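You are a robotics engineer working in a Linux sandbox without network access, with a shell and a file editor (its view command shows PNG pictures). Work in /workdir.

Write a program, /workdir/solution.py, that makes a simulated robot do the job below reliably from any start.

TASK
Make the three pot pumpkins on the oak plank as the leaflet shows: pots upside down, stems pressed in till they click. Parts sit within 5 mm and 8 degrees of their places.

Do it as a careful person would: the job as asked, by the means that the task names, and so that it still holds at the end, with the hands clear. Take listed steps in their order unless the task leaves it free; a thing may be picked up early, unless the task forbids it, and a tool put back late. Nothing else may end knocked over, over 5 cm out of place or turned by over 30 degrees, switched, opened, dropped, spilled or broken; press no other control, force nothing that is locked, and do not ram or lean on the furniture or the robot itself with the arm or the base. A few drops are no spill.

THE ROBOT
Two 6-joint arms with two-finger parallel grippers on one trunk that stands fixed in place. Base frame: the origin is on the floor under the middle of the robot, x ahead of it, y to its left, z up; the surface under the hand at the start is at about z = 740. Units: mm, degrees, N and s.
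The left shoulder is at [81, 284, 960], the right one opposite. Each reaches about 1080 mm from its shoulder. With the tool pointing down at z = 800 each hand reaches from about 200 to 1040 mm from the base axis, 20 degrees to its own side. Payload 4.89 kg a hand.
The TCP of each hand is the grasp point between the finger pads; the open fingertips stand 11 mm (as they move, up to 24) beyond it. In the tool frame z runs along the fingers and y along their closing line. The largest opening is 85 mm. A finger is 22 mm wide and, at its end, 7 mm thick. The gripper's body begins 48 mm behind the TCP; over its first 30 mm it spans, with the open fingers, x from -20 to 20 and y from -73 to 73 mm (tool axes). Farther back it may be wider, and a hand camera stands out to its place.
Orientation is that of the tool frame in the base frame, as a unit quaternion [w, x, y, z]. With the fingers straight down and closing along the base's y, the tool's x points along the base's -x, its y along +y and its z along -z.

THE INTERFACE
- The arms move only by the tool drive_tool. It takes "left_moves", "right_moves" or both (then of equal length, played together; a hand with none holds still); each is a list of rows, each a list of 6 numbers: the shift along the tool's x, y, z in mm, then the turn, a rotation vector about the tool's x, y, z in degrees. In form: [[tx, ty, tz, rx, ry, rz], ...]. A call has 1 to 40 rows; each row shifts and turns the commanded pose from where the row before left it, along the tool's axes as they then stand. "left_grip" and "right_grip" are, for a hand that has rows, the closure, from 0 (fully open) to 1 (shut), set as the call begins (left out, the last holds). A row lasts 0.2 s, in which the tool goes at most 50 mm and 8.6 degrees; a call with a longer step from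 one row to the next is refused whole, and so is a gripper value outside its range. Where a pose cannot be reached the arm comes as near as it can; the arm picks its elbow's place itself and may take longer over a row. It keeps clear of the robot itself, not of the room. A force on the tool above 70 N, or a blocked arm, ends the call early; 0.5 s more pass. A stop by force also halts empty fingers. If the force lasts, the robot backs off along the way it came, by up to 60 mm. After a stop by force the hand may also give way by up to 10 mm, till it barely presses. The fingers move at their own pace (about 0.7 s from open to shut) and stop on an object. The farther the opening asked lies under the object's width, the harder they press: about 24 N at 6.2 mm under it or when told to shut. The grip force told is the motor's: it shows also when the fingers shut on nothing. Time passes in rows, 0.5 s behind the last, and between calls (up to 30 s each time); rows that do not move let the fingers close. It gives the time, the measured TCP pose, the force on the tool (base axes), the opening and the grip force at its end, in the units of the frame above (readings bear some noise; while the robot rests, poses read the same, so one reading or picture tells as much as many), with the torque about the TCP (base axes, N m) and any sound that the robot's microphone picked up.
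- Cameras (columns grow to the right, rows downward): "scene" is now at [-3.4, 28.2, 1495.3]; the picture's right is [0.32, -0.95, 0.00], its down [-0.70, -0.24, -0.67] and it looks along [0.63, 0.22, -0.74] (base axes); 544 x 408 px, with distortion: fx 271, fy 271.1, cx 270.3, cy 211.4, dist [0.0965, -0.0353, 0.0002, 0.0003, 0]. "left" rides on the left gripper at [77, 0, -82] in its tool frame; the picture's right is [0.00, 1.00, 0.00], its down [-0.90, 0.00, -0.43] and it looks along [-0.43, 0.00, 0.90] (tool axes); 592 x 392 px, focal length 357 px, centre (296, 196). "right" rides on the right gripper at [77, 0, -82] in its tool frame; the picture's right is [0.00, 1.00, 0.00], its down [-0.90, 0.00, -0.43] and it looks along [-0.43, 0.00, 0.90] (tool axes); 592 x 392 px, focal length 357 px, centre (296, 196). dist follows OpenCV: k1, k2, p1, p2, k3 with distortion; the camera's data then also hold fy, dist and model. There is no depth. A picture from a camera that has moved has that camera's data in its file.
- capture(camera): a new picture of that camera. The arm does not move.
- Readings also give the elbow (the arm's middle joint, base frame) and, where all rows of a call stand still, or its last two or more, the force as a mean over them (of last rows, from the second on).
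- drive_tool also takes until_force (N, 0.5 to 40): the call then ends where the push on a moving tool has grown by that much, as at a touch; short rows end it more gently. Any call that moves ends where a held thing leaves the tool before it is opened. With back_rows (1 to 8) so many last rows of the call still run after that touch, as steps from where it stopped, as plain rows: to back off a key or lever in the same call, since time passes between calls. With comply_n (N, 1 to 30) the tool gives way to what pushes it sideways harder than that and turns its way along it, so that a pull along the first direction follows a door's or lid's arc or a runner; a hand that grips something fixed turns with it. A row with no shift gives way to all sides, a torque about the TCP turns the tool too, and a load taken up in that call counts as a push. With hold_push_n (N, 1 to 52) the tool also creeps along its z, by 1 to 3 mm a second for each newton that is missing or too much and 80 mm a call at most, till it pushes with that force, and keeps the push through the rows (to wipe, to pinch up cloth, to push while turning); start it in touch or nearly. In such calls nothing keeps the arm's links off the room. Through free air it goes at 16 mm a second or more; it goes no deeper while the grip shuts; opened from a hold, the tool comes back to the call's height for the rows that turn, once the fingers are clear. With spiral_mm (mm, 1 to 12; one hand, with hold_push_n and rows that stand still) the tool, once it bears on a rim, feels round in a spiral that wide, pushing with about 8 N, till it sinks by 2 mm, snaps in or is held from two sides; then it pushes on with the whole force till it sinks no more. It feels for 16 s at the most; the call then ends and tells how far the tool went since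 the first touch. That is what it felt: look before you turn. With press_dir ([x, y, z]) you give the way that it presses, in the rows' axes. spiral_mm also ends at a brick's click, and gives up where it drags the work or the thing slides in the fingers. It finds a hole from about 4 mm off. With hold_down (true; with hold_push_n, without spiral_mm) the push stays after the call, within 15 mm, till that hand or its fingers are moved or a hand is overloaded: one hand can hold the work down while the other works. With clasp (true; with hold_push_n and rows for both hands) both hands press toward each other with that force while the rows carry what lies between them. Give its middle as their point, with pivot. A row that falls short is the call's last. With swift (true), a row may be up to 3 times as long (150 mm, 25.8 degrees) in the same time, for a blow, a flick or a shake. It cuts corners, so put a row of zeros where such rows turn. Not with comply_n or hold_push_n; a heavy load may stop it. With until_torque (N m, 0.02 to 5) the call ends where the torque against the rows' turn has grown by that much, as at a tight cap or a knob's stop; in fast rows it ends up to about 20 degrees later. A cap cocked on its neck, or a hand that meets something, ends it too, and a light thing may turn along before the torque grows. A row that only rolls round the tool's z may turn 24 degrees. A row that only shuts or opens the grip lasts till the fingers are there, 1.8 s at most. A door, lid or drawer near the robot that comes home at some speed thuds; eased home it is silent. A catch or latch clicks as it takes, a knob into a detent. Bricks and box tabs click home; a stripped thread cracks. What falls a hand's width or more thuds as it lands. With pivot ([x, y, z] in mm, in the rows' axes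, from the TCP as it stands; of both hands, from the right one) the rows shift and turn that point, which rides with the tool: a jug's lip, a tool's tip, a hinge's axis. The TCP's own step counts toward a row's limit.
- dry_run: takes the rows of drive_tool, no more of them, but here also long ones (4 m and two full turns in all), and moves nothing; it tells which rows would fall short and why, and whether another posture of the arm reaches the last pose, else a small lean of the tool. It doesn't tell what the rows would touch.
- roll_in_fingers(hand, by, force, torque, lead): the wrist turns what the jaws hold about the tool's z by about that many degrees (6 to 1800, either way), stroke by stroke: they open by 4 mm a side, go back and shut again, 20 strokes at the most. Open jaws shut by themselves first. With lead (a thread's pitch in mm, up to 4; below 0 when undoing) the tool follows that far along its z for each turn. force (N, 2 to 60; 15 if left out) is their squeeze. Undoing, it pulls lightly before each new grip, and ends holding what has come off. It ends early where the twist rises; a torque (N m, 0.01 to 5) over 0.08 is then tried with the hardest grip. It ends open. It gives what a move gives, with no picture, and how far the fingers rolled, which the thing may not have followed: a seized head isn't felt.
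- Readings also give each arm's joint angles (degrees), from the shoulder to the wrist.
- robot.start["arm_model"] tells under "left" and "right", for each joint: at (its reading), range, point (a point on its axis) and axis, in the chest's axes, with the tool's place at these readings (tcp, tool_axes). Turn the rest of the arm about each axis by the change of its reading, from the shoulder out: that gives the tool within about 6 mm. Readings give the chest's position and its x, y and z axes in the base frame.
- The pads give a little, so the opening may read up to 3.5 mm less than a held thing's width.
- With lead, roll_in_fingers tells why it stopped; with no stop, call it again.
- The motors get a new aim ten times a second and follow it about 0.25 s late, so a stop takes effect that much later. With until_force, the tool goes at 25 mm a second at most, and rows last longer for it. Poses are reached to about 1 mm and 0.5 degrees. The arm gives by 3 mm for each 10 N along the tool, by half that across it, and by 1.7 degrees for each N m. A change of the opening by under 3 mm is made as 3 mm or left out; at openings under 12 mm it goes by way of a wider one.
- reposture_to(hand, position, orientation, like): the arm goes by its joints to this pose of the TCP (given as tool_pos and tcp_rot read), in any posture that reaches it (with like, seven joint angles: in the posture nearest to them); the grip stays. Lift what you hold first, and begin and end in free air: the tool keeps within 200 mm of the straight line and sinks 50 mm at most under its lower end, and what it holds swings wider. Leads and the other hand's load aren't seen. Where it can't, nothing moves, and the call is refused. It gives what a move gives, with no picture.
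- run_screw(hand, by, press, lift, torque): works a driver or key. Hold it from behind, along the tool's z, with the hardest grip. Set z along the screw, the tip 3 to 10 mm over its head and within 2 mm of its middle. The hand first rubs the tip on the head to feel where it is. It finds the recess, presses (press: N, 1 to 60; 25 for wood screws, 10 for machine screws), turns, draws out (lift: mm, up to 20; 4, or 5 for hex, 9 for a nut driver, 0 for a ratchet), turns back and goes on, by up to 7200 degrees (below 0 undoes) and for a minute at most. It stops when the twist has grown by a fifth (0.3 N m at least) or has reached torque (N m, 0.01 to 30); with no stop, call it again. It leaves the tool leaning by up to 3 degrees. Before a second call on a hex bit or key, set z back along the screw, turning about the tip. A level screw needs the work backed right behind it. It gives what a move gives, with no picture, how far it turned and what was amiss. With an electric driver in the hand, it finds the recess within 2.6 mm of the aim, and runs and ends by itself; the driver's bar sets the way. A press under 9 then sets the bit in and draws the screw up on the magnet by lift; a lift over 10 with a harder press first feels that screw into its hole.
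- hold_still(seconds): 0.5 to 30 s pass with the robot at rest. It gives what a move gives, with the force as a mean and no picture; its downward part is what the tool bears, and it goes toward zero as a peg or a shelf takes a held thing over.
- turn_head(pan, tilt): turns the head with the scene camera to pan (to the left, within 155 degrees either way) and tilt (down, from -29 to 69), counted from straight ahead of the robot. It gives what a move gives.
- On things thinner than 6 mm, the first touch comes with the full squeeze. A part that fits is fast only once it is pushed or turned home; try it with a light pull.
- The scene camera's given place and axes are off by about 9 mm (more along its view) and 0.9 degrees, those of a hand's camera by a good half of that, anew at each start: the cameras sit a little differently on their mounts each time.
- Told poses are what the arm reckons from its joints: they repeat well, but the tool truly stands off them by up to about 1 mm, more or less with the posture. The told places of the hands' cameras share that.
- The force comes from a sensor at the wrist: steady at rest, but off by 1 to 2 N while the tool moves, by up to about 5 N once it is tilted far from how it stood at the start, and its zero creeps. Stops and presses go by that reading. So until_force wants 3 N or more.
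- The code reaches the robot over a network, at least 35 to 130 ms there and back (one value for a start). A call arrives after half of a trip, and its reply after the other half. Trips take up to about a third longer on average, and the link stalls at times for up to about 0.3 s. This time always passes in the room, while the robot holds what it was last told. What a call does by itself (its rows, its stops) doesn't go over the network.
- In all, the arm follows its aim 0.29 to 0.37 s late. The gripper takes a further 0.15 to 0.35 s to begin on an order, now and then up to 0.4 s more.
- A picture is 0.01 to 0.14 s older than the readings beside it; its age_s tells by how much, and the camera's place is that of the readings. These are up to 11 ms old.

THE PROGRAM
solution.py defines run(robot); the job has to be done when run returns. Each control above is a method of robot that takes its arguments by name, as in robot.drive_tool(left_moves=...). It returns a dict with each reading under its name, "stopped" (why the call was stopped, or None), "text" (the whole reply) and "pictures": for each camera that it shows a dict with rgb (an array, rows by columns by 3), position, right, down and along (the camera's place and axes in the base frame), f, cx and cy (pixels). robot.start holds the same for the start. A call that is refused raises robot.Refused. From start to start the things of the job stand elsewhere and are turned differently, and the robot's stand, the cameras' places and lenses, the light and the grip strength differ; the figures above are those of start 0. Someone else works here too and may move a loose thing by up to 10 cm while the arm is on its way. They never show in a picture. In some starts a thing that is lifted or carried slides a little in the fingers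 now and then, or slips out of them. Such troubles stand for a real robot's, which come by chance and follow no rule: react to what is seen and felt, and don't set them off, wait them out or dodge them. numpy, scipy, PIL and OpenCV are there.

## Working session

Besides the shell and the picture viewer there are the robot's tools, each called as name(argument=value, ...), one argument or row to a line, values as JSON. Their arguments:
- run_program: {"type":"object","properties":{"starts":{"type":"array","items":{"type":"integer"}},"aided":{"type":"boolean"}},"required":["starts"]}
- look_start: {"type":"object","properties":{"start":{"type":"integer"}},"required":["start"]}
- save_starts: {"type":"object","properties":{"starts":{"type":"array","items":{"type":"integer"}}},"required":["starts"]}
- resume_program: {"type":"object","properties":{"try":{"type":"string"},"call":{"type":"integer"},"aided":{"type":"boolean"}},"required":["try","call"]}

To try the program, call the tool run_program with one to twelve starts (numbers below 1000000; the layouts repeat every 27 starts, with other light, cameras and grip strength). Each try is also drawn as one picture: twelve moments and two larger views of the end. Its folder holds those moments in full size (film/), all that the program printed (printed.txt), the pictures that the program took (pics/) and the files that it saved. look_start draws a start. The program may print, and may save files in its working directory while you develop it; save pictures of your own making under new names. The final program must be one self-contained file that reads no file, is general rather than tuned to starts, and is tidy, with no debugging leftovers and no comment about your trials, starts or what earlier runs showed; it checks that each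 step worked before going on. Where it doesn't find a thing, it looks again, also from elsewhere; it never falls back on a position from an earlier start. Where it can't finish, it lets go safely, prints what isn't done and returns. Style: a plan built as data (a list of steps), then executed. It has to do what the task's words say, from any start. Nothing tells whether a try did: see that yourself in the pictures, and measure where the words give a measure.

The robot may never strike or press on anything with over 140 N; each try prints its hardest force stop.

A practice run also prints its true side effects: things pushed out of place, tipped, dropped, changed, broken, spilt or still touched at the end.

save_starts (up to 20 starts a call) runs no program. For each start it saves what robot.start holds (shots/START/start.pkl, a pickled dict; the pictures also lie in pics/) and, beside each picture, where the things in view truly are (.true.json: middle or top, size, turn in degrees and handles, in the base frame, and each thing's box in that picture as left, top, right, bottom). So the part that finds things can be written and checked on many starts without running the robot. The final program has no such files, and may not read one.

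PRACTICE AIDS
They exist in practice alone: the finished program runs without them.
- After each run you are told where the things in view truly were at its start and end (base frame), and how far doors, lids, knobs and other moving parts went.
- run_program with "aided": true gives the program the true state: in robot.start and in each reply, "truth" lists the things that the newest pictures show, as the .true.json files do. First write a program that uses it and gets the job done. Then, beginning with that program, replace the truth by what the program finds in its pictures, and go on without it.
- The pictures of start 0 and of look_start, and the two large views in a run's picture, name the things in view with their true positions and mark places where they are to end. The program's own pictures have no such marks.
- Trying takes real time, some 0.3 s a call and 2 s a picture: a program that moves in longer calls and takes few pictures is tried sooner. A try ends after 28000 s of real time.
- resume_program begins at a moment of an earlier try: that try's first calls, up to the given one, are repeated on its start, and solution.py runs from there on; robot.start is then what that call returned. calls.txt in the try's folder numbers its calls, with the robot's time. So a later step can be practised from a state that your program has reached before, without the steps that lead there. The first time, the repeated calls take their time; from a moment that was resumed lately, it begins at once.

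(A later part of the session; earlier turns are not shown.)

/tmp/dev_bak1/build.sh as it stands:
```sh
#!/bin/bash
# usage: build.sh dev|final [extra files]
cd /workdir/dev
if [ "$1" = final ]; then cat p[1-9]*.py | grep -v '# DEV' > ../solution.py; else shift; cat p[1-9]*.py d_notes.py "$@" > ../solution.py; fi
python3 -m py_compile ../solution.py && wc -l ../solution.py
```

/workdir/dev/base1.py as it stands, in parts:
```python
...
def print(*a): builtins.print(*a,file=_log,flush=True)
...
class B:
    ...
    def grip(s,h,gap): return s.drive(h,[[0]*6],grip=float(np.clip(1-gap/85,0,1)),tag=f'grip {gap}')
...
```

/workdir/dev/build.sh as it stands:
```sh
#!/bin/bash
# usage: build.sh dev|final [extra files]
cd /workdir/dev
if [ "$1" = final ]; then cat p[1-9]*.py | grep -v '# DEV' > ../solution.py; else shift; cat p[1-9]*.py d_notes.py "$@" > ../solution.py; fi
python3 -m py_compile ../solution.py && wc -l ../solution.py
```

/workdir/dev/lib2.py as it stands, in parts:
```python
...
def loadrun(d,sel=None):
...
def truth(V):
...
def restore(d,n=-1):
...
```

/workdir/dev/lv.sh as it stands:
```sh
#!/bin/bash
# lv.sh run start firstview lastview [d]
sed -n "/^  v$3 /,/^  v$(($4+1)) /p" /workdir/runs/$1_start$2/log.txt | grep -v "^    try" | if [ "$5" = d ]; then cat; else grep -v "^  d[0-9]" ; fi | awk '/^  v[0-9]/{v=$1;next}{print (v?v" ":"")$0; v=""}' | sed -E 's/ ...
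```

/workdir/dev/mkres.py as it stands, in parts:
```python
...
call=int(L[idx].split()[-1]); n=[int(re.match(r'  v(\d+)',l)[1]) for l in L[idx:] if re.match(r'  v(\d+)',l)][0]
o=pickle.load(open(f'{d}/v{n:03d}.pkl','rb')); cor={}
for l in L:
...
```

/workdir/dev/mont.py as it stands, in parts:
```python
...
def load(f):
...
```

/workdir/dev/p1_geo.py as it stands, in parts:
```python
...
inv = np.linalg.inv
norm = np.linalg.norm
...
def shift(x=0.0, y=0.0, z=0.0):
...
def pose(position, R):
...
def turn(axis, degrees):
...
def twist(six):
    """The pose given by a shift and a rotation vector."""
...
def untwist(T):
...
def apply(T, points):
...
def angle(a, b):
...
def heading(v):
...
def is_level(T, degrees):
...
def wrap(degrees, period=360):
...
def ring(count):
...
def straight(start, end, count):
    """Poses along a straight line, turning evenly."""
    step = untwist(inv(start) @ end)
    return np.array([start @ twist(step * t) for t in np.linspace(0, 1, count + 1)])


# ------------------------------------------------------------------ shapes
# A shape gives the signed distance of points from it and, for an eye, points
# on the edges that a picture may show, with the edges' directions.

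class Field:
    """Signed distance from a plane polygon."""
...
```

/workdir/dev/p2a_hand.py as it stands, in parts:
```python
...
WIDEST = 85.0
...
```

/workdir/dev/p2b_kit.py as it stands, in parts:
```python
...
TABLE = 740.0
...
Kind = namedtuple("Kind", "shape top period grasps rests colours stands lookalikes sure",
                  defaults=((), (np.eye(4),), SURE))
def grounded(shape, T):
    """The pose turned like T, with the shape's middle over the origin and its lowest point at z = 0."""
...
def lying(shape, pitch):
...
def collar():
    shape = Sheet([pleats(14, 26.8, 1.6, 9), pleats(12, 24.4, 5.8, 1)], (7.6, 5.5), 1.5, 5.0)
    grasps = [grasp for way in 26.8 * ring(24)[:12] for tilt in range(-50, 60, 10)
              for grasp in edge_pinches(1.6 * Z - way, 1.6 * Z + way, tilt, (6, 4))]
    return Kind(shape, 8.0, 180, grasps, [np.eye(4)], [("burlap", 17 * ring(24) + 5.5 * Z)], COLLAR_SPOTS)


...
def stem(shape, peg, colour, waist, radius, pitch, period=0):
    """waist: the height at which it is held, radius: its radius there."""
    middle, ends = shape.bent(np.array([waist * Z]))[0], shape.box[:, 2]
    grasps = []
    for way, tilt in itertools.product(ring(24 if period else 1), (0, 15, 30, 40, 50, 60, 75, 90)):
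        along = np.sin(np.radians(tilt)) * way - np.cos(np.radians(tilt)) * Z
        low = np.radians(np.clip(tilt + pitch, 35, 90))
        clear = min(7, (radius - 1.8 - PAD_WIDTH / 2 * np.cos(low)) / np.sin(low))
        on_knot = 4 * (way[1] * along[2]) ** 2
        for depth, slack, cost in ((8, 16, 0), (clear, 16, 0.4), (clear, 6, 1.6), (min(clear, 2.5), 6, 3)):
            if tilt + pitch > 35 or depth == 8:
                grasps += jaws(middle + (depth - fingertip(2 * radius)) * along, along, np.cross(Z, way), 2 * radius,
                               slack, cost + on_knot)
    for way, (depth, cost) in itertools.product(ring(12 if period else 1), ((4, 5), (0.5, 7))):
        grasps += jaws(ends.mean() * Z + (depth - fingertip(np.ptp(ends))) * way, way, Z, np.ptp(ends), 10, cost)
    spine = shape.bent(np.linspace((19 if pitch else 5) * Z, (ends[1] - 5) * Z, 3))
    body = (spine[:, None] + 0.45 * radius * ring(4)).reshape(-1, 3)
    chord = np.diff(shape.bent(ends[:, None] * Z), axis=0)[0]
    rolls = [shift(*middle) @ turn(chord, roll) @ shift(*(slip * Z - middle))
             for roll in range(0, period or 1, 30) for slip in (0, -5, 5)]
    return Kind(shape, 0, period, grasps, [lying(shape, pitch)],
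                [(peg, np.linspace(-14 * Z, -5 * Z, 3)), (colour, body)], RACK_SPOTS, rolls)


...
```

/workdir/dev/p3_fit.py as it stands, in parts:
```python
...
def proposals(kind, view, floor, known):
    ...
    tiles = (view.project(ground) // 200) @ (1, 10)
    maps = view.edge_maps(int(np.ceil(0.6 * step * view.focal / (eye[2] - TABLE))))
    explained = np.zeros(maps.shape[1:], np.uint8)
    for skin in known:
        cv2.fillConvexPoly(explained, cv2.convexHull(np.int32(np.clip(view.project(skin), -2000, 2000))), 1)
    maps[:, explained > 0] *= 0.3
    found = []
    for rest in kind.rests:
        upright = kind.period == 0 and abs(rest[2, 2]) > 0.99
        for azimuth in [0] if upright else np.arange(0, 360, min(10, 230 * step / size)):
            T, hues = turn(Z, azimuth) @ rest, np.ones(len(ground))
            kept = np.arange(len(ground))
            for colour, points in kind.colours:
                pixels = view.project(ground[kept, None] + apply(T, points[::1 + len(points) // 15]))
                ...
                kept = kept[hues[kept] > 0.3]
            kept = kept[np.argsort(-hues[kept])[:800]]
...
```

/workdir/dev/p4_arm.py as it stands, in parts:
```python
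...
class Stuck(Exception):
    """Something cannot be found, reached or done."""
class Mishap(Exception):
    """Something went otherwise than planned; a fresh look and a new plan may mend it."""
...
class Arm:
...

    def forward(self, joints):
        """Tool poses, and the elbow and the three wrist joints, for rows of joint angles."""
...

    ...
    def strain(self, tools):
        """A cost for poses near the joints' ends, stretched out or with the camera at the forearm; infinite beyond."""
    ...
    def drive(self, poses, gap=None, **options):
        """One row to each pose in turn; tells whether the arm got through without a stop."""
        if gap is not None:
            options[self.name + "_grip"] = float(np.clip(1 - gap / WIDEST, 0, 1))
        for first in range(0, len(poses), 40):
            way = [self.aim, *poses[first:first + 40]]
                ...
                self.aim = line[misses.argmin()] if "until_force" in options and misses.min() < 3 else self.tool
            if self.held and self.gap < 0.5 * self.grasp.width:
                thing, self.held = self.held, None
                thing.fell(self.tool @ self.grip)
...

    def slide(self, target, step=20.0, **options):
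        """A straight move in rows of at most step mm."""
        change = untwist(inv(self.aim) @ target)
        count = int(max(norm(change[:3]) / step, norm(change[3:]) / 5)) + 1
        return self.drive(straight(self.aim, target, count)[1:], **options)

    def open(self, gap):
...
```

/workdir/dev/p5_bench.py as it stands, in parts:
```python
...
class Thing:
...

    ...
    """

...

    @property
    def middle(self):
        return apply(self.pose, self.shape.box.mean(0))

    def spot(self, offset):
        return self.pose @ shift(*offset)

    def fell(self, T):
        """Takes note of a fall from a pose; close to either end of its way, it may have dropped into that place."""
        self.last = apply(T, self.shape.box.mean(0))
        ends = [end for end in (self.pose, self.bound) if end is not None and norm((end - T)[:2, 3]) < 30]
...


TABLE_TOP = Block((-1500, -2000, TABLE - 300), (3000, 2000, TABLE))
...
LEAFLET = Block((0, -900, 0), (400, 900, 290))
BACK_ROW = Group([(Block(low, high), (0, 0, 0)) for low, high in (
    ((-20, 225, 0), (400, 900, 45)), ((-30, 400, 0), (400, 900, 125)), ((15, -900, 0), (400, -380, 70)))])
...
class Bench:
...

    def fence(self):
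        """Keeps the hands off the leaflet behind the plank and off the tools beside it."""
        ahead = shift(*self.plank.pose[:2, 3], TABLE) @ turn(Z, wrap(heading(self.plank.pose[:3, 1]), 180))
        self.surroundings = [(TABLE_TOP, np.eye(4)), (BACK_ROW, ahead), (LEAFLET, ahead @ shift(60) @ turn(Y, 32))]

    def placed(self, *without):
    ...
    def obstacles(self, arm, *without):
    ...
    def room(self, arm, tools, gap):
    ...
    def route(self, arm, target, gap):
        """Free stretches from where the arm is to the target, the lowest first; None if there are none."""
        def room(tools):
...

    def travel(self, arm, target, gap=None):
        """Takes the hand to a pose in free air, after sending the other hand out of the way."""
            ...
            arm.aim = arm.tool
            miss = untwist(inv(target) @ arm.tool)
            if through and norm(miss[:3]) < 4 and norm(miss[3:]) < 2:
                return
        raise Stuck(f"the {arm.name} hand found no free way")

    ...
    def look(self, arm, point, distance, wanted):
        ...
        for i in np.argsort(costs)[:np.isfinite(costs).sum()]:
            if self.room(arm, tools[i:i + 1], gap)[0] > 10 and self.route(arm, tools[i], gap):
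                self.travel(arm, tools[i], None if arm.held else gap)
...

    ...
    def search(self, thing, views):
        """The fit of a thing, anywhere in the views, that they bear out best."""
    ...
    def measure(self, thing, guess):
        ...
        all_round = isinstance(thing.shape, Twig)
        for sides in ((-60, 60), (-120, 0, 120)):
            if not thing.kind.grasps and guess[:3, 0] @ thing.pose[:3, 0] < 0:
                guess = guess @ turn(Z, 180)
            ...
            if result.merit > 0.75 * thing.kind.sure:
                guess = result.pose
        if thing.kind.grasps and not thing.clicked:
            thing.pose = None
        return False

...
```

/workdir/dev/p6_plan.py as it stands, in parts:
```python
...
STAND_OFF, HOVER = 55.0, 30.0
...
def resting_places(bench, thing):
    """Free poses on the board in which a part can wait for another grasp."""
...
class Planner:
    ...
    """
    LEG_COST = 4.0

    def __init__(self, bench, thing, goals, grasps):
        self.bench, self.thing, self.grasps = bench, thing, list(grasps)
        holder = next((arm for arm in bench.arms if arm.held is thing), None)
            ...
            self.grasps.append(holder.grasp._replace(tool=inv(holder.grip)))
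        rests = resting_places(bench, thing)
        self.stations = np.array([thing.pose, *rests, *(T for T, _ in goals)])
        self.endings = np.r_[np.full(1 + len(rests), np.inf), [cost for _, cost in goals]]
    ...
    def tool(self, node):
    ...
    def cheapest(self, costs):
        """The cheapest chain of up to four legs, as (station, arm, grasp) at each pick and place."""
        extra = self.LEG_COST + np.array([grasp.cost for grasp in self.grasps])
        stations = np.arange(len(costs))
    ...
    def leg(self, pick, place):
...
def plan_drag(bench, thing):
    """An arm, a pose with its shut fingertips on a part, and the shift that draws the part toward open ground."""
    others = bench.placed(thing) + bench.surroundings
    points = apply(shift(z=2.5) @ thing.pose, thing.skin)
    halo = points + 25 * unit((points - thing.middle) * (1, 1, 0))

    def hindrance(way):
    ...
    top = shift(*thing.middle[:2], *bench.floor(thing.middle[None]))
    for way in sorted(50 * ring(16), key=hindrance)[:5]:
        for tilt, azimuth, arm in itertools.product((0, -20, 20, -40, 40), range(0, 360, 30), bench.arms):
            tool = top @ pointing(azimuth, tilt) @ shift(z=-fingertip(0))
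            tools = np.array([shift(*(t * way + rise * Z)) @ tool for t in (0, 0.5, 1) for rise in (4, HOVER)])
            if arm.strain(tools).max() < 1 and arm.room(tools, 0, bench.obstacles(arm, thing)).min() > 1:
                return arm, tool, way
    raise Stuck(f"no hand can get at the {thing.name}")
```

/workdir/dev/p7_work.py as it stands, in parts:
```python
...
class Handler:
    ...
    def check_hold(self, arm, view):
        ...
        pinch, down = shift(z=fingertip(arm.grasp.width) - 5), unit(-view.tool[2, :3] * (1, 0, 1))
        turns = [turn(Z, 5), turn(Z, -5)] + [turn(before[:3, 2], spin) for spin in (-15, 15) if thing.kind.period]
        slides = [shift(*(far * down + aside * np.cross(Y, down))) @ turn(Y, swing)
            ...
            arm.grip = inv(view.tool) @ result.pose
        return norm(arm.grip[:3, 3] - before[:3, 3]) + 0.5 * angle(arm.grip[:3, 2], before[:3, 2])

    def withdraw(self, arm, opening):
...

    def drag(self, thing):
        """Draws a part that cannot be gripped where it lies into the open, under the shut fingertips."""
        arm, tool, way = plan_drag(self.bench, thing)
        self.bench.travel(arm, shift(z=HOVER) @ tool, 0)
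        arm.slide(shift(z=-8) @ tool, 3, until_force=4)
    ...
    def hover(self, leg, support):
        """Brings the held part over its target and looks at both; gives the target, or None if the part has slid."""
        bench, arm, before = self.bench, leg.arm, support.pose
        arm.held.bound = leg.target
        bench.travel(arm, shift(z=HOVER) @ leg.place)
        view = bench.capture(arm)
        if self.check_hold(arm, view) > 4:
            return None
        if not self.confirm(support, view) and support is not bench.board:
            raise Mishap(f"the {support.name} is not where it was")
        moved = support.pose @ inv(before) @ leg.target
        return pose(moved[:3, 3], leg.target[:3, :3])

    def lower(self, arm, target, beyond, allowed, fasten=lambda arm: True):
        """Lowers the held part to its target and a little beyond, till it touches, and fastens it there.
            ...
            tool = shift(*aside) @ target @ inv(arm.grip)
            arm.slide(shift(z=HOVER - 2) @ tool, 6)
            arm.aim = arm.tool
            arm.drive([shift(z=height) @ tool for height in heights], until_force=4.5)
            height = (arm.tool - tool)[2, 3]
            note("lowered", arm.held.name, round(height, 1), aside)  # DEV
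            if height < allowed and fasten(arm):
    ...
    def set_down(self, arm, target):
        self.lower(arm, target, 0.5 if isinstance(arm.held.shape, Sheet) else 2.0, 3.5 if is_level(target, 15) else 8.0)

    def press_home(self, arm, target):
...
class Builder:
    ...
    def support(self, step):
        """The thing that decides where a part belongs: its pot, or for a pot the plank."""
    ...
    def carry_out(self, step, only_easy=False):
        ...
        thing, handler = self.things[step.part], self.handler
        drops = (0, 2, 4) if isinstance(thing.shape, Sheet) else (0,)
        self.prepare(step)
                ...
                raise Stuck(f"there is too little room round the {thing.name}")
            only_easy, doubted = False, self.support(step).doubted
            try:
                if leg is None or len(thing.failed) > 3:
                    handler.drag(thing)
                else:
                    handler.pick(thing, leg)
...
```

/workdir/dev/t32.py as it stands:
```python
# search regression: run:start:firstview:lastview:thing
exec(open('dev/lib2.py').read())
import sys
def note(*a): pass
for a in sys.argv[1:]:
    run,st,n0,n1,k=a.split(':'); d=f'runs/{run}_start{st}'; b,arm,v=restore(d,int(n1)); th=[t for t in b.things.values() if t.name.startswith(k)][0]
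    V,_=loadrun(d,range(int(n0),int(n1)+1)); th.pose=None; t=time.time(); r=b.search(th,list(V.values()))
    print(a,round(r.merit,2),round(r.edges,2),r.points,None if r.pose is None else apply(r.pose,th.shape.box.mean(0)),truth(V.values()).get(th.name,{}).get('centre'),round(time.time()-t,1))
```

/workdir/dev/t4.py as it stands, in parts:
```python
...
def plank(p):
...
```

```bash
cd /workdir && rm -rf /tmp/dev_bak2 && cp -r dev /tmp/dev_bak2 && python3 - <<'EOF'
import re
def sub(f, a, b):
    s = open(f).read(); assert s.count(a) == 1, (f, a, s.count(a)); open(f, 'w').write(s.replace(a, b))

# 1 collar grasps on the flats
sub('dev/p2b_kit.py', "for way in 26.8 * ring(24)[:12] for tilt", "for way in 26.6 * ring(12)[:6] for tilt")
# 5 stems that stand
sub('dev/p2b_kit.py', "    return Kind(shape, 0, period, grasps, [lying(shape, pitch)],\n",
    "    rests = [grounded(shape, turn(X, flip)) for flip in (0, 180)] + [lying(shape, pitch)]\n    return Kind(shape, 0, period, grasps, rests,\n")

# 2, 3 rows and slips
sub('dev/p4_arm.py', '''        """One row to each pose in turn; tells whether the arm got through without a stop."""
        if gap is not None:
            options[self.name + "_grip"] = float(np.clip(1 - gap / WIDEST, 0, 1))
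''', '''        """A row to each pose in turn, or more for a long step; tells whether the arm got through without a stop."""
        if gap is not None:
            options[self.name + "_grip"] = float(np.clip(1 - gap / WIDEST, 0, 1))
        poses = np.vstack([stepped(a, b, 49.0, 8.5) for a, b in zip([self.aim, *poses], poses)])
''')
sub('dev/p4_arm.py', '''            if self.held and self.gap < 0.5 * self.grasp.width:
''', '''            if self.held and (self.gap < 0.5 * self.grasp.width or "left the tool" in str(self.reading["stopped"])):
''')
sub('dev/p4_arm.py', '''        change = untwist(inv(self.aim) @ target)
        count = int(max(norm(change[:3]) / step, norm(change[3:]) / 5)) + 1
        return self.drive(straight(self.aim, target, count)[1:], **options)
''', '''        return self.drive(stepped(self.aim, target, step, 5.0), **options)
''')
sub('dev/p4_arm.py', '''    def forward(self, joints):''', '''    def is_at(self, tool):
        miss = untwist(inv(tool) @ self.tool)
        return norm(miss[:3]) < 4 and norm(miss[3:]) < 2

    def forward(self, joints):''')
sub('dev/p1_geo.py', '''    return np.array([start @ twist(step * t) for t in np.linspace(0, 1, count + 1)])
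''', '''    return np.array([start @ twist(step * t) for t in np.linspace(0, 1, count + 1)])


def stepped(start, end, millimetres, degrees):
    """The poses after the start on a straight line, no farther apart than given."""
    change = untwist(inv(start) @ end)
    return straight(start, end, int(max(norm(change[:3]) / millimetres, norm(change[3:]) / degrees)) + 1)[1:]
''')
sub('dev/p5_bench.py', '''            miss = untwist(inv(target) @ arm.tool)
            if through and norm(miss[:3]) < 4 and norm(miss[3:]) < 2:
''', '''            if through and arm.is_at(target):
''')
sub('dev/p5_bench.py', '''    def travel(self, arm, target, gap=None):''', '''    def is_open(self, arm, tool, gap):
        """Whether a hand can get to a pose and has ample room there."""
        return (np.isfinite(arm.strain(tool[None])[0]) and self.room(arm, tool[None], gap)[0] > 10
                and self.route(arm, tool, gap) is not None)

    def travel(self, arm, target, gap=None):''')
sub('dev/p5_bench.py', "if self.room(arm, tools[i:i + 1], gap)[0] > 10 and self.route(arm, tools[i], gap):", "if self.is_open(arm, tools[i], gap):")
# 8 third round
sub('dev/p5_bench.py', "for sides in ((-60, 60), (-120, 0, 120)):\n", "for attempt, sides in enumerate(((-60, 60), (-120, 0, 120), (-90, -30, 30, 90))):\n")
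sub('dev/p5_bench.py', '''                guess = result.pose
        if thing.kind.grasps and not''', '''                guess = result.pose
            elif attempt:
                break
        if thing.kind.grasps and not''')

sub('dev/p7_work.py', '''[turn(before[:3, 2], spin) for spin in (-15, 15) if thing.kind.period]''', '''[turn(before[:3, 2], a) for a in (-15, 15) if thing.kind.period == 360]''')
sub('dev/p7_work.py', '''        return norm(arm.grip[:3, 3] - before[:3, 3]) + 0.5 * angle(arm.grip[:3, 2], before[:3, 2])
''', '''        change = untwist(inv(before) @ arm.grip)
        return norm(change[:3]) + 0.5 * norm(change[3:])
''')
sub('dev/p7_work.py', '''            arm.slide(shift(z=HOVER - 2) @ tool, 6)
            arm.aim = arm.tool
''', '''            arm.slide(shift(z=HOVER - 2) @ tool, 6)
            arm.aim = arm.tool
            if not arm.is_at(shift(z=HOVER - 2) @ tool):
                raise Mishap(f"the {thing.name} did not get over its place")
''')
sub('dev/p7_work.py', '''        self.lower(arm, target, 0.5 if isinstance(arm.held.shape, Sheet) else 2.0, 3.5 if is_level(target, 15) else 8.0)
''', '''        beyond, allowed = (0.5, 3.5) if isinstance(arm.held.shape, Sheet) else (2.0, 5.3)
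        self.lower(arm, target, beyond, allowed if is_level(target, 15) else 8.0)
''')
# 6 come in from the front
sub('dev/p7_work.py', '''        """Brings the held part over its target and looks at both; gives the target, or None if the part has slid."""
        bench, arm, before = self.bench, leg.arm, support.pose
        arm.held.bound = leg.target
        bench.travel(arm, shift(z=HOVER) @ leg.place)
''', '''        """Brings the held part over its target and looks at both; gives the target, or None if the part has slid.

        It comes to the plank from the front, not across what has been built.
        """
        bench, arm, before = self.bench, leg.arm, support.pose
        arm.held.bound = leg.target
        above = shift(z=HOVER) @ leg.place
        front = shift(*110 * bench.forward) @ above
        if support is not bench.board and norm((arm.aim - above)[:2, 3]) > 130 and bench.is_open(arm, front, arm.gap):
            bench.travel(arm, front)
        bench.travel(arm, above)
'''.replace("shift(*110 * bench.forward)", "shift(*-110 * bench.behind[:3, 0])"))
sub('dev/p5_bench.py', '''    def fence(self):
        """Keeps the hands off the leaflet behind the plank and off the tools beside it."""
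        ahead = shift(*self.plank.pose[:2, 3], TABLE) @ turn(Z, wrap(heading(self.plank.pose[:3, 1]), 180))
        self.surroundings = [(TABLE_TOP, np.eye(4)), (BACK_ROW, ahead), (LEAFLET, ahead @ shift(60) @ turn(Y, 32))]
''', '''    @property
    def behind(self):
        """The frame on the table under the plank's middle whose x points across it, away from the robot."""
        return shift(*self.plank.pose[:2, 3], TABLE) @ turn(Z, wrap(heading(self.plank.pose[:3, 1]), 180))

    def fence(self):
        """Keeps the hands off the leaflet behind the plank and off the tools beside it."""
        leaflet = self.behind @ shift(60) @ turn(Y, 32)
        self.surroundings = [(TABLE_TOP, np.eye(4)), (BACK_ROW, self.behind), (LEAFLET, leaflet)]
''')
# 4 hysteresis, drop
sub('dev/p7_work.py', "drops = (0, 2, 4) if", "drops = (0, 2, 4, 6) if")
sub('dev/p6_plan.py', '''    """
    LEG_COST = 4.0

''', '''    A further leg costs more once the part is in the hand, so that a plan is not given up for a slightly better one.
    """

''')
sub('dev/p6_plan.py', '''        rests = resting_places(bench, thing)
''', '''        self.leg_cost = 10.0 if holder else 4.0
        rests = resting_places(bench, thing)
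''')
s = open('dev/p6_plan.py').read().replace('self.LEG_COST', 'self.leg_cost'); open('dev/p6_plan.py', 'w').write(s)
EOF
python3 dev/ev.py 018 81 84 85 77; grep -n "drag\|no hand" runs/018_start81/log.txt | head; cat runs/018_start81/printed.txt
```

```text
81 v26 DROPPED LARGE POT TRANSIT; v37 no hand can get at large pot+++++++; v53 large pot did not come to sit in its p; v68 fingers missed little pot; v85 no hand can get at large pot+++++++++; v105 large pot did not come to sit in its p; v107 no hand can get at large pot+++++++++; v127 large pot did not come to sit in its p
84 v43 DROPPED MIDDLE POT TRANSIT; v87 DROPPED FIRST COLLAR TRANSIT; v91 DRAG FIRST COLLAR; v131 DROPPED GREEN LEAF LOWER; v186 DROPPED CORK STEM TRANSIT; v191 no hand can get at cork stem++++++++; v209 cork stem did not come to sit in its p; v226 no hand can get at cork stem+++++++++; v275 cork stem did not come to sit in its p; v284 no hand can get at cork stem+++++++++; v334 cork stem did not come to sit in its p
85 v38 DROPPED MIDDLE POT TRANSIT; v85 DROPPED THIRD COLLAR LOWER; v102 DROPPED YELLOW LEAF TRANSIT; v106 DRAG YELLOW LEAF; v158 there is too little room round cork st; v166 DROPPED KNOB STEM TRANSIT; v170 no hand can get at knob stem++++++++; v188 knob stem did not come to sit in its p; v210 no hand can get at knob stem+++++++++; v230 knob stem did not come to sit in its p; v236 no hand can get at knob stem+++++++++; v256 knob stem did not come to sit in its p
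77 v55 DROPPED LITTLE POT TRANSIT; v77 DROPPED FIRST COLLAR TRANSIT; v127 first collar did not come to sit in it; v183 DROPPED RED LEAF TRANSIT; v188 fingers missed red leaf; v203 there is too little room round birch s; v242 DROPPED BIRCH STEM TRANSIT; v288 birch stem was not found+
212:mishap: no hand can get at the large pot
219:mishap: no hand can get at the large pot
226:mishap: no hand can get at the large pot
233:mishap: no hand can get at the large pot
240:mishap: no hand can get at the large pot
247:mishap: no hand can get at the large pot
254:mishap: no hand can get at the large pot
261:mishap: no hand can get at the large pot
428:mishap: no hand can get at the large pot
435:mishap: no hand can get at the large pot
Stopped: the large pot did not come to sit in its place.
Not done: large pot, first collar, second collar, third collar, green leaf, yellow leaf, red leaf, birch stem, cork stem, knob stem.
```

View /workdir/runs/018_start81/film.png

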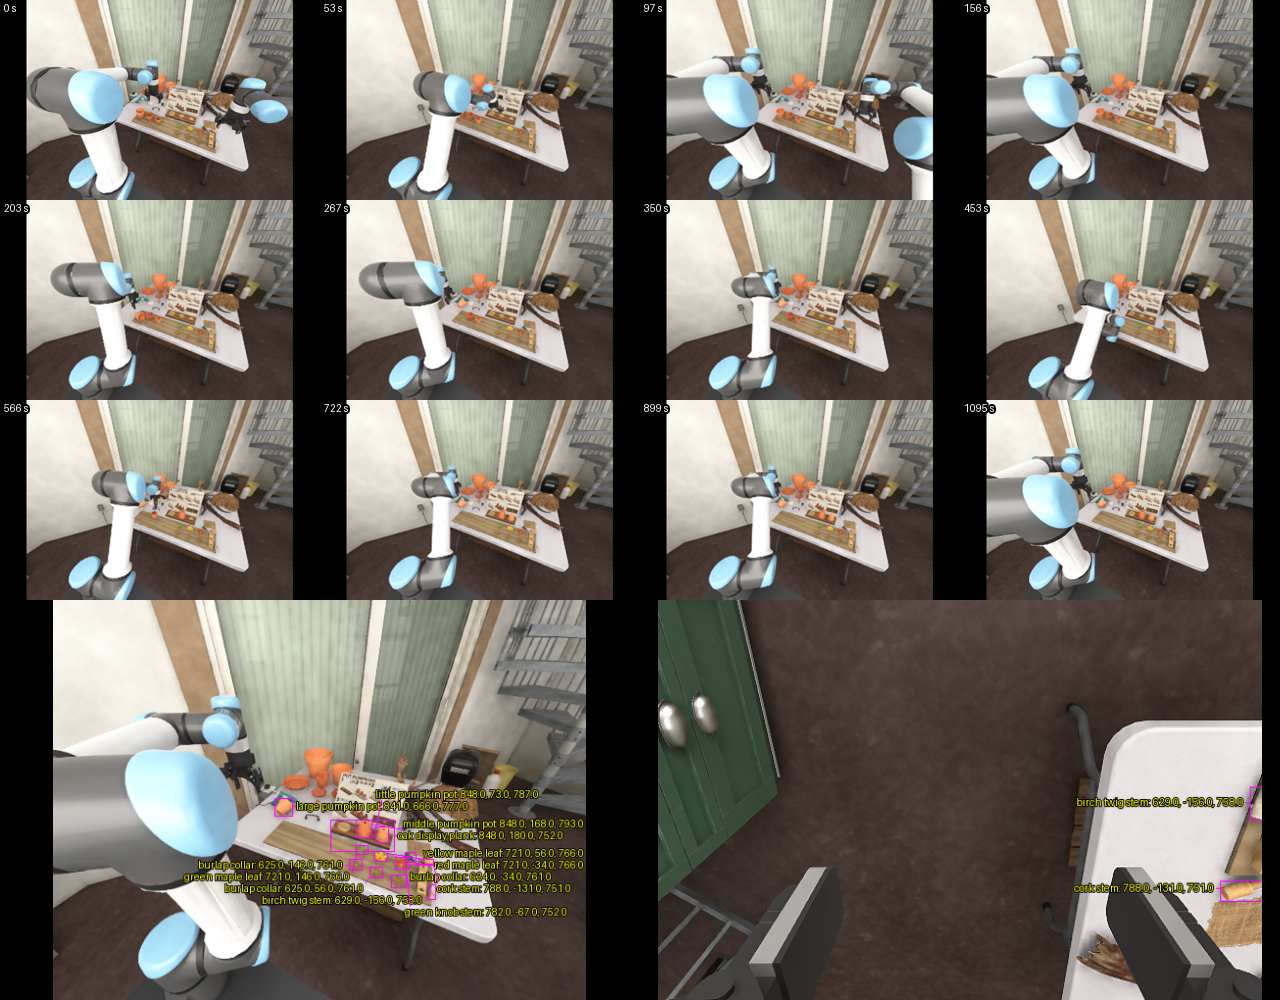

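```bash
cd /workdir && python3 - <<'EOF'
def sub(f, a, b):
    s = open(f).read(); assert s.count(a) == 1, (f, a, s.count(a)); open(f, 'w').write(s.replace(a, b))
sub('dev/p6_plan.py', '''    """An arm, a pose with its shut fingertips on a part, and the shift that draws the part toward open ground."""
''', '''    """An arm, a pose with its shut fingertips on a part, and the shift that draws the part toward open ground.

    The hand goes in among the tools beside the plank only where nothing else will do; None if even that fails.
    """
''')
sub('dev/p6_plan.py', '''    for way in sorted(50 * ring(16), key=hindrance)[:5]:
        for tilt, azimuth, arm in itertools.product((0, -20, 20, -40, 40), range(0, 360, 30), bench.arms):
''', '''    for ignored, way in itertools.product((None, BACK_ROW), sorted(50 * ring(16), key=hindrance)[:5]):
        for tilt, azimuth, arm in itertools.product((0, -20, 20, -40, 40, -55, 55), range(0, 360, 30), bench.arms):
''')
sub('dev/p6_plan.py', '''            if arm.strain(tools).max() < 1 and arm.room(tools, 0, bench.obstacles(arm, thing)).min() > 1:
                return arm, tool, way
    raise Stuck(f"no hand can get at the {thing.name}")
''', '''            solids = [(shape, T) for shape, T in bench.obstacles(arm, thing) if shape is not ignored]
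            if arm.strain(tools).max() < 1 and arm.room(tools, 0, solids).min() > 1:
                return arm, tool, way
    return None
''')
sub('dev/p7_work.py', '''    def drag(self, thing):''', '''    def drag(self, thing, arm, tool, way):''')
sub('dev/p7_work.py', '''        arm, tool, way = plan_drag(self.bench, thing)
''', '')
sub('dev/p7_work.py', '''            only_easy, doubted = False, self.support(step).doubted
            try:
                if leg is None or len(thing.failed) > 3:
                    handler.drag(thing)
''', '''            pull = plan_drag(self.bench, thing) if leg is None or len(thing.failed) > 3 else None
            if not (leg or pull):
                raise Stuck(f"no hand can get at the {thing.name}")
            only_easy, doubted = False, self.support(step).doubted
            try:
                if pull:
                    handler.drag(thing, *pull)
''')
EOF
dev/build.sh dev; cat dev/t31.py; cat dev/lib2.py; dev/lv.sh 018 77 240 262
```

```text
1809 ../solution.py
# t31.py run:start:view:thing ... : plan from a logged state
exec(open('dev/lib2.py').read())
import sys,resource
for a in sys.argv[1:]:
    run,st,n,k=a.split(':'); b,arm,v=restore(f'runs/{run}_start{st}',int(n)); th=[t for t in b.things.values() if t.name.startswith(k)][0]
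    for x in b.arms: x.aim=x.home; x.held=None
    B=Builder.__new__(Builder); B.bench=b; B.things=b.things; step=[s for s in PLAN if s.part==th.name][0]
    t=time.time()
    try: leg=next_leg(b,th,[(B.goal(step),0)]); print(a,'room',leg.room,'w',leg.grasp.width)
    except Stuck as e: print(a,e)
    print('  ',round(time.time()-t,1),'s',resource.getrusage(0).ru_maxrss//1024,'MB')
import glob,os
PARTS_=sorted(os.path.basename(f)[:-3] for f in glob.glob('/workdir/dev/p[1-9]*.py')); exec(open('/workdir/dev/lib.py').read())
def note(*a): print(*a)
TN={'oak display plank':'plank','pumpkin parts board':'board','large pumpkin pot':'large pot','middle pumpkin pot':'middle pot','little pumpkin pot':'little pot','green maple leaf':'green leaf','yellow maple leaf':'yellow leaf','red maple leaf':'red leaf','birch twig stem':'birch stem','cork stem':'cork stem','green knob stem':'knob stem'}
class DA:
    def __init__(s,name): s.name=name; s.correction=np.eye(4); s.gap=85; s.held=None; s.cast=None
import re
@lru_cache(maxsize=None)
def logpos(d):
    out={}; last={}
    for l in open(d+'/log.txt'):
        m=re.match(r'  d\d+ t=\S+ (\w) n=\d+ to \[(.*?)\] err \[(.*?)\]',l)
        if m: last[m[1]]=np.array(m[2].split(),float)+np.array(m[3].split(),float)
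        m=re.match(r'  v(\d+) ',l)
        if m: out[int(m[1])]=dict(last)
    return out
def toolof(d,n,o):
    if 'tool' in o: return o['tool']
    p=o['picture']; T=pose(p['position'],Rotation.from_matrix(np.array([p[k] for k in ('right','down','along')]).T).as_matrix())@inv(MOUNT)
    q=logpos(d).get(n,{}).get(o['arm'][0])
    if q is not None: T[:3,3]=q
    return T
@lru_cache(maxsize=None)
def castof(d,h):
    for f in sorted(glob.glob(d+'/v*.pkl')):
        o=pickle.load(open(f,'rb'))
        if o['arm']==h:
            if 'cast' in o: return o['cast']
            a=DA(h); a.tool=np.eye(4); View(o['picture'],a); return a.cast
def loadrun(d,sel=None):
    arms={h:DA(h) for h in ('left','right')}; V={}
    for h in arms: arms[h].cast=castof(d,h)
    for f in sorted(glob.glob(d+'/v*.pkl')):
        n=int(f[-7:-4])
        if sel is not None and n not in sel: continue
        o=pickle.load(open(f,'rb')); a=arms[o['arm']]; a.gap=o['gap']; a.correction=o['correction']; a.tool=toolof(d,n,o); v=View(o['picture'],a); v.o=o; v.n=n; V[n]=v
    if os.path.exists(d+'/he.pkl'):
        for h,c in pickle.load(open(d+'/he.pkl','rb')).items(): arms[h].correction=c
    return (list(V.values()) if sel is None else V),arms
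def truth(V):
    out={}
    for v in V:
        for t in v.o['truth'] or []:
            if t['name'] in TN: out[TN[t['name']]]=t
    return out
SURV=sorted(glob.glob('/workdir/runs/010_*'))
def restore(d,n=-1):
    f=sorted(glob.glob(d+'/v*.pkl'))[n]; o=pickle.load(open(f,'rb')); st=int(d.split('start')[1])
    class R: start=pickle.load(open(f'shots/{st%27}/start.pkl','rb'))
    b=Bench(R)
    for k,T in o['poses'].items(): b.things[k].pose=T
    if b.plank.pose is not None: b.fence()
    for a in b.arms: a.aim=a.home; a.cast=castof(d,a.name)
    arm=b.arms[o['arm']=='right']; arm.correction=o['correction']; arm.reading=dict(arm.reading); arm.reading[arm.name+'_finger_gap']=o['gap']
    T=toolof(d,int(f[-7:-4]),o); arm.aim=T
    q=Rotation.from_matrix(T[:3,:3]).as_quat(); arm.reading[arm.name+'_tool_pos']=T[:3,3]; arm.reading[arm.name+'_tcp_rot']=[q[3],*q[:3]]
    v=View(o['picture'],arm); v.o=o
    if o['held']: arm.held=b.things[o['held']]; arm.grip=o['grip']; arm.grasp=Grasp(inv(arm.grip),o['gap']+1,min(o['gap']+17,85),0)
    return b,arm,v
v240 measure birch stem m=0.52 e=0.56 n=461 at [552.6 -222.3 782.8] tilt 0 yaw 171 ERR [0.6 0.7 -0.2] T 0 yaw 170.0
sits? birch stem [449. -246.5 -78.7] 0.0 99.5
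plan birch stem 1092 2 [(0, L, 0, (0.0), 0.0, 7.4, 0), (325, L, 0, (0.0), 0.0, 7.4, 0)]
v241 confirm birch stem m=0.49 e=0.56 n=133 at [551.5 -223.1 782.9] tilt 0 yaw 170 ERR [-0.5 -0.1 -0.1] T 0 yaw 170.0
v242 hold birch stem m=0.44 e=0.67 n=90 at [551.4 -222.5 813.] tilt 1 yaw 170 ERR [-0.6 -0.5 -0.] T 0 yaw 170.0 change [-0.3 0.1 0.2 0.2 0.8 0.2]
plan birch stem 1093 2 [(0, L, 1092, (0.0), 0.0, 7.1, 1), (325, L, 1092, (0.0), 0.0, 7.1, 1)]
HARNESS dropped birch stem transit 6 23 [717.8 -16.1 898.9]
mishap in hand: the birch stem slipped out of the fingers
mishap: the birch stem slipped out of the fingers
v244 search birch stem m=0.35 e=0.49 n=146 at [955.9 216.9 751.7] tilt 93 yaw -28 ERR [276.9 296.9 -27.3] T 0 yaw -157.0
measure birch stem m=0.00 e=0.00 n=0 at [955.9 216.9 751.] tilt 93 yaw -28 ERR [276.9 296.9 -28.] T 0 yaw -157.0
search near birch stem m=0.00 e=0.00 n=0
measure birch stem m=0.00 e=0.00 n=0 at [955.9 216.9 751.] tilt 93 yaw -28 ERR [276.9 296.9 -28.] T 0 yaw -157.0
search near birch stem m=0.00 e=0.00 n=0
v246 search birch stem m=0.34 e=0.39 n=146 at [949.9 247.2 751.6] tilt 101 yaw -62 ERR [270.9 327.2 -27.4] T 0 yaw -157.0
measure birch stem m=0.00 e=0.00 n=0 at [949.9 247.2 753.1] tilt 101 yaw -62 ERR [270.9 327.2 -25.9] T 0 yaw -157.0
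search near birch stem m=0.00 e=0.00 n=0
measure birch stem m=0.00 e=0.00 n=0 at [949.9 247.2 753.1] tilt 101 yaw -62 ERR [270.9 327.2 -25.9] T 0 yaw -157.0
search near birch stem m=0.00 e=0.00 n=0
v248 search birch stem m=0.21 e=0.28 n=331 at [685.3 -79.7 759.9] tilt 82 yaw -76 ERR [6.3 0.3 -19.1] T 0 yaw -157.0
v250 search birch stem m=0.48 e=0.51 n=147 at [674.5 -39.6 759.1] tilt 68 yaw -123 ERR [-4.5 40.4 -19.9] T 0 yaw -157.0
v254 measure birch stem m=0.06 e=0.18 n=576 at [674.8 -45. 761.5] tilt 76 yaw 10 ERR [-4.2 35. -17.5] T 0 yaw -157.0
search near birch stem m=0.18 e=0.29 n=122 at [854.7 -16.2 752.9] tilt 113 yaw 155 ERR [175.7 63.8 -26.1] T 0 yaw -157.0
v258 measure birch stem m=0.05 e=0.16 n=594 at [675. -44.4 761.4] tilt 75 yaw 1 ERR [-4. 35.6 -17.6] T 0 yaw -157.0
search near birch stem m=0.15 e=0.24 n=143 at [846. -16. 766.5] tilt 96 yaw 68 ERR [167. 64. -12.5] T 0 yaw -157.0
v260 search birch stem m=0.24 e=0.46 n=143 at [858.8 -394.6 753.2] tilt 96 yaw -63 ERR [179.8 -314.6 -25.8] T 0 yaw -157.0
```

```bash
cd /workdir && export OMP_NUM_THREADS=1 && python3 dev/t32.py 018:77:247:248:birch 018:77:249:250:birch 018:77:251:254:birch 2>&1 | tail -5; cat > dev/t33.py <<'EOF'
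# stock search of the stems on logged survey views
exec(open('dev/lib2.py').read())
import sys
def note(*a): pass
for d in sys.argv[1:]:
    L=open(d+'/log.txt').read(); n=int(re.findall(r'\n  v(\d+)',L[:L.index('stock board')])[-1])
    b,arm,v=restore(d,n+1); V,arms=loadrun(d,range(n-7,n+1)); arms['right'].correction=pickle.load(open(f'{d}/v{n:03d}.pkl','rb'))['correction']
    m=re.search(r'calibrated right \[(.*?)\]',L); arms['right'].correction=twist(np.array(m[1].split(),float))
    S=[t for t in b.things.values() if 'stem' in t.name]; old={t.name:t.pose for t in S}
    for t in S: t.pose=None
    out=[]
    for th in S:
        t=time.time(); r=b.search(th,list(V.values())); th.pose=r.pose if r.merit>th.kind.sure else None
        c=truth(V.values()).get(th.name,{}).get('centre')
        out.append(f"{th.name[:4]} m={r.merit:.2f} err={norm(apply(r.pose,th.shape.box.mean(0))-c) if c is not None and r.pose is not None else -1:.1f} tilt {angle(r.pose[:3,2],Z):.0f} {time.time()-t:.0f}s")
    print(d,' | '.join(out),flush=True)
EOF
(python3 dev/t33.py runs/017_start6* runs/018_start7* > /tmp/a1.txt 2>&1 &  python3 dev/t33.py runs/017_start7* runs/018_start8* > /tmp/a2.txt 2>&1; wait); cat /tmp/a1.txt /tmp/a2.txt
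```

```text
018:77:247:248:birch 0.49 0.56 261 [680.17 -79.71 780.08] [679.0, -80.0, 779.0] 17.3
018:77:249:250:birch 0.59 0.64 147 [681.3  -80.66 780.9 ] [679.0, -80.0, 779.0] 12.0
018:77:251:254:birch 0.45 0.56 503 [680.87 -79.23 779.59] [679.0, -80.0, 779.0] 23.5
Still running in the background as job /tmp/bash_jobs.1000/2997a8860406 (pid 7513).
```

```bash
cat /tmp/a1.txt /tmp/a2.txt
```

```text
runs/017_start63 birc m=0.44 err=1.4 tilt 88 54s | cork m=0.59 err=1.6 tilt 90 13s | knob m=0.63 err=0.7 tilt 78 16s
runs/017_start64 birc m=0.40 err=1.7 tilt 88 52s | cork m=0.63 err=0.9 tilt 90 18s | knob m=0.63 err=1.1 tilt 77 16s
runs/017_start65 birc m=0.34 err=1.8 tilt 92 45s | cork m=0.61 err=0.6 tilt 90 14s | knob m=0.55 err=0.9 tilt 78 16s
runs/017_start66 birc m=0.46 err=1.6 tilt 86 57s | cork m=0.61 err=1.3 tilt 90 17s | knob m=0.63 err=1.7 tilt 88 15s
runs/017_start67 birc m=0.44 err=2.2 tilt 89 55s | cork m=0.60 err=1.3 tilt 90 19s | knob m=0.59 err=1.1 tilt 86 18s
runs/017_start68 birc m=0.44 err=1.2 tilt 86 47s | cork m=0.63 err=1.6 tilt 90 17s | knob m=0.56 err=0.4 tilt 77 15s
runs/017_start69 birc m=0.44 err=1.8 tilt 89 52s | cork m=0.66 err=1.1 tilt 90 18s | knob m=0.66 err=1.4 tilt 77 16s
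runs/018_start75 birc m=0.48 err=1.4 tilt 90 55s | cork m=0.60 err=1.9 tilt 73 18s | knob m=0.59 err=1.0 tilt 87 17s
runs/018_start76 birc m=0.44 err=1.2 tilt 88 56s | cork m=0.62 err=0.9 tilt 97 16s | knob m=0.67 err=0.6 tilt 88 14s
runs/017_start70 birc m=0.43 err=2.3 tilt 95 46s | cork m=0.61 err=0.9 tilt 91 14s | knob m=0.51 err=0.2 tilt 77 15s
runs/017_start71 birc m=0.41 err=2.1 tilt 90 42s | cork m=0.58 err=1.0 tilt 91 17s | knob m=0.63 err=0.4 tilt 87 15s
runs/017_start72 birc m=0.55 err=1.5 tilt 88 53s | cork m=0.59 err=1.2 tilt 92 19s | knob m=0.59 err=1.1 tilt 78 16s
runs/017_start73 birc m=0.50 err=1.6 tilt 88 52s | cork m=0.65 err=0.6 tilt 90 15s | knob m=0.62 err=0.9 tilt 77 15s
runs/017_start74 birc m=0.43 err=1.0 tilt 88 53s | cork m=0.55 err=0.9 tilt 90 19s | knob m=0.51 err=0.6 tilt 77 19s
runs/018_start80 birc m=0.35 err=0.9 tilt 95 46s | cork m=0.54 err=0.5 tilt 89 18s | knob m=0.59 err=0.5 tilt 77 17s
runs/018_start81 birc m=0.39 err=0.6 tilt 95 58s | cork m=0.61 err=0.6 tilt 91 18s | knob m=0.57 err=1.1 tilt 78 15s
runs/018_start82 birc m=0.56 err=1.4 tilt 91 68s | cork m=0.61 err=0.8 tilt 91 18s | knob m=0.61 err=0.7 tilt 78 17s
runs/018_start83 birc m=0.40 err=0.9 tilt 90 57s | cork m=0.56 err=1.0 tilt 90 15s | knob m=0.51 err=1.0 tilt 77 12s
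```

```bash
cd /workdir && kill -- -$(cat /tmp/bash_jobs.1000/2997a8860406/pid) 2>/dev/null; export OMP_NUM_THREADS=1 && python3 - <<'EOF'
def sub(f, a, b):
    s = open(f).read(); assert s.count(a) == 1, (f, a, s.count(a)); open(f, 'w').write(s.replace(a, b))
sub('dev/p3_fit.py', "upright = kind.period == 0 and abs(rest[2, 2]) > 0.99", "upright = isinstance(kind.shape, Lathe) and is_level(rest, 5)")
EOF
dev/build.sh dev; python3 dev/t32.py 018:77:247:248:birch 018:77:249:250:birch 018:77:251:254:birch 2>&1 | tail -5 & python3 dev/t33.py runs/017_start63 runs/018_start80; wait
```

```text
1809 ../solution.py
018:77:247:248:birch 0.5 0.56 261 [680.13 -79.68 780.21] [679.0, -80.0, 779.0] 10.5
018:77:249:250:birch 0.48 0.51 147 [674.81 -39.09 760.14] [679.0, -80.0, 779.0] 10.4
018:77:251:254:birch 0.18 0.29 122 [855.16 -16.43 754.02] [679.0, -80.0, 779.0] 17.7
runs/017_start63 birc m=0.44 err=1.4 tilt 88 35s | cork m=0.59 err=1.6 tilt 90 16s | knob m=0.63 err=0.7 tilt 78 14s
runs/018_start80 birc m=0.35 err=0.9 tilt 95 24s | cork m=0.54 err=0.5 tilt 89 13s | knob m=0.59 err=0.5 tilt 77 15s
```

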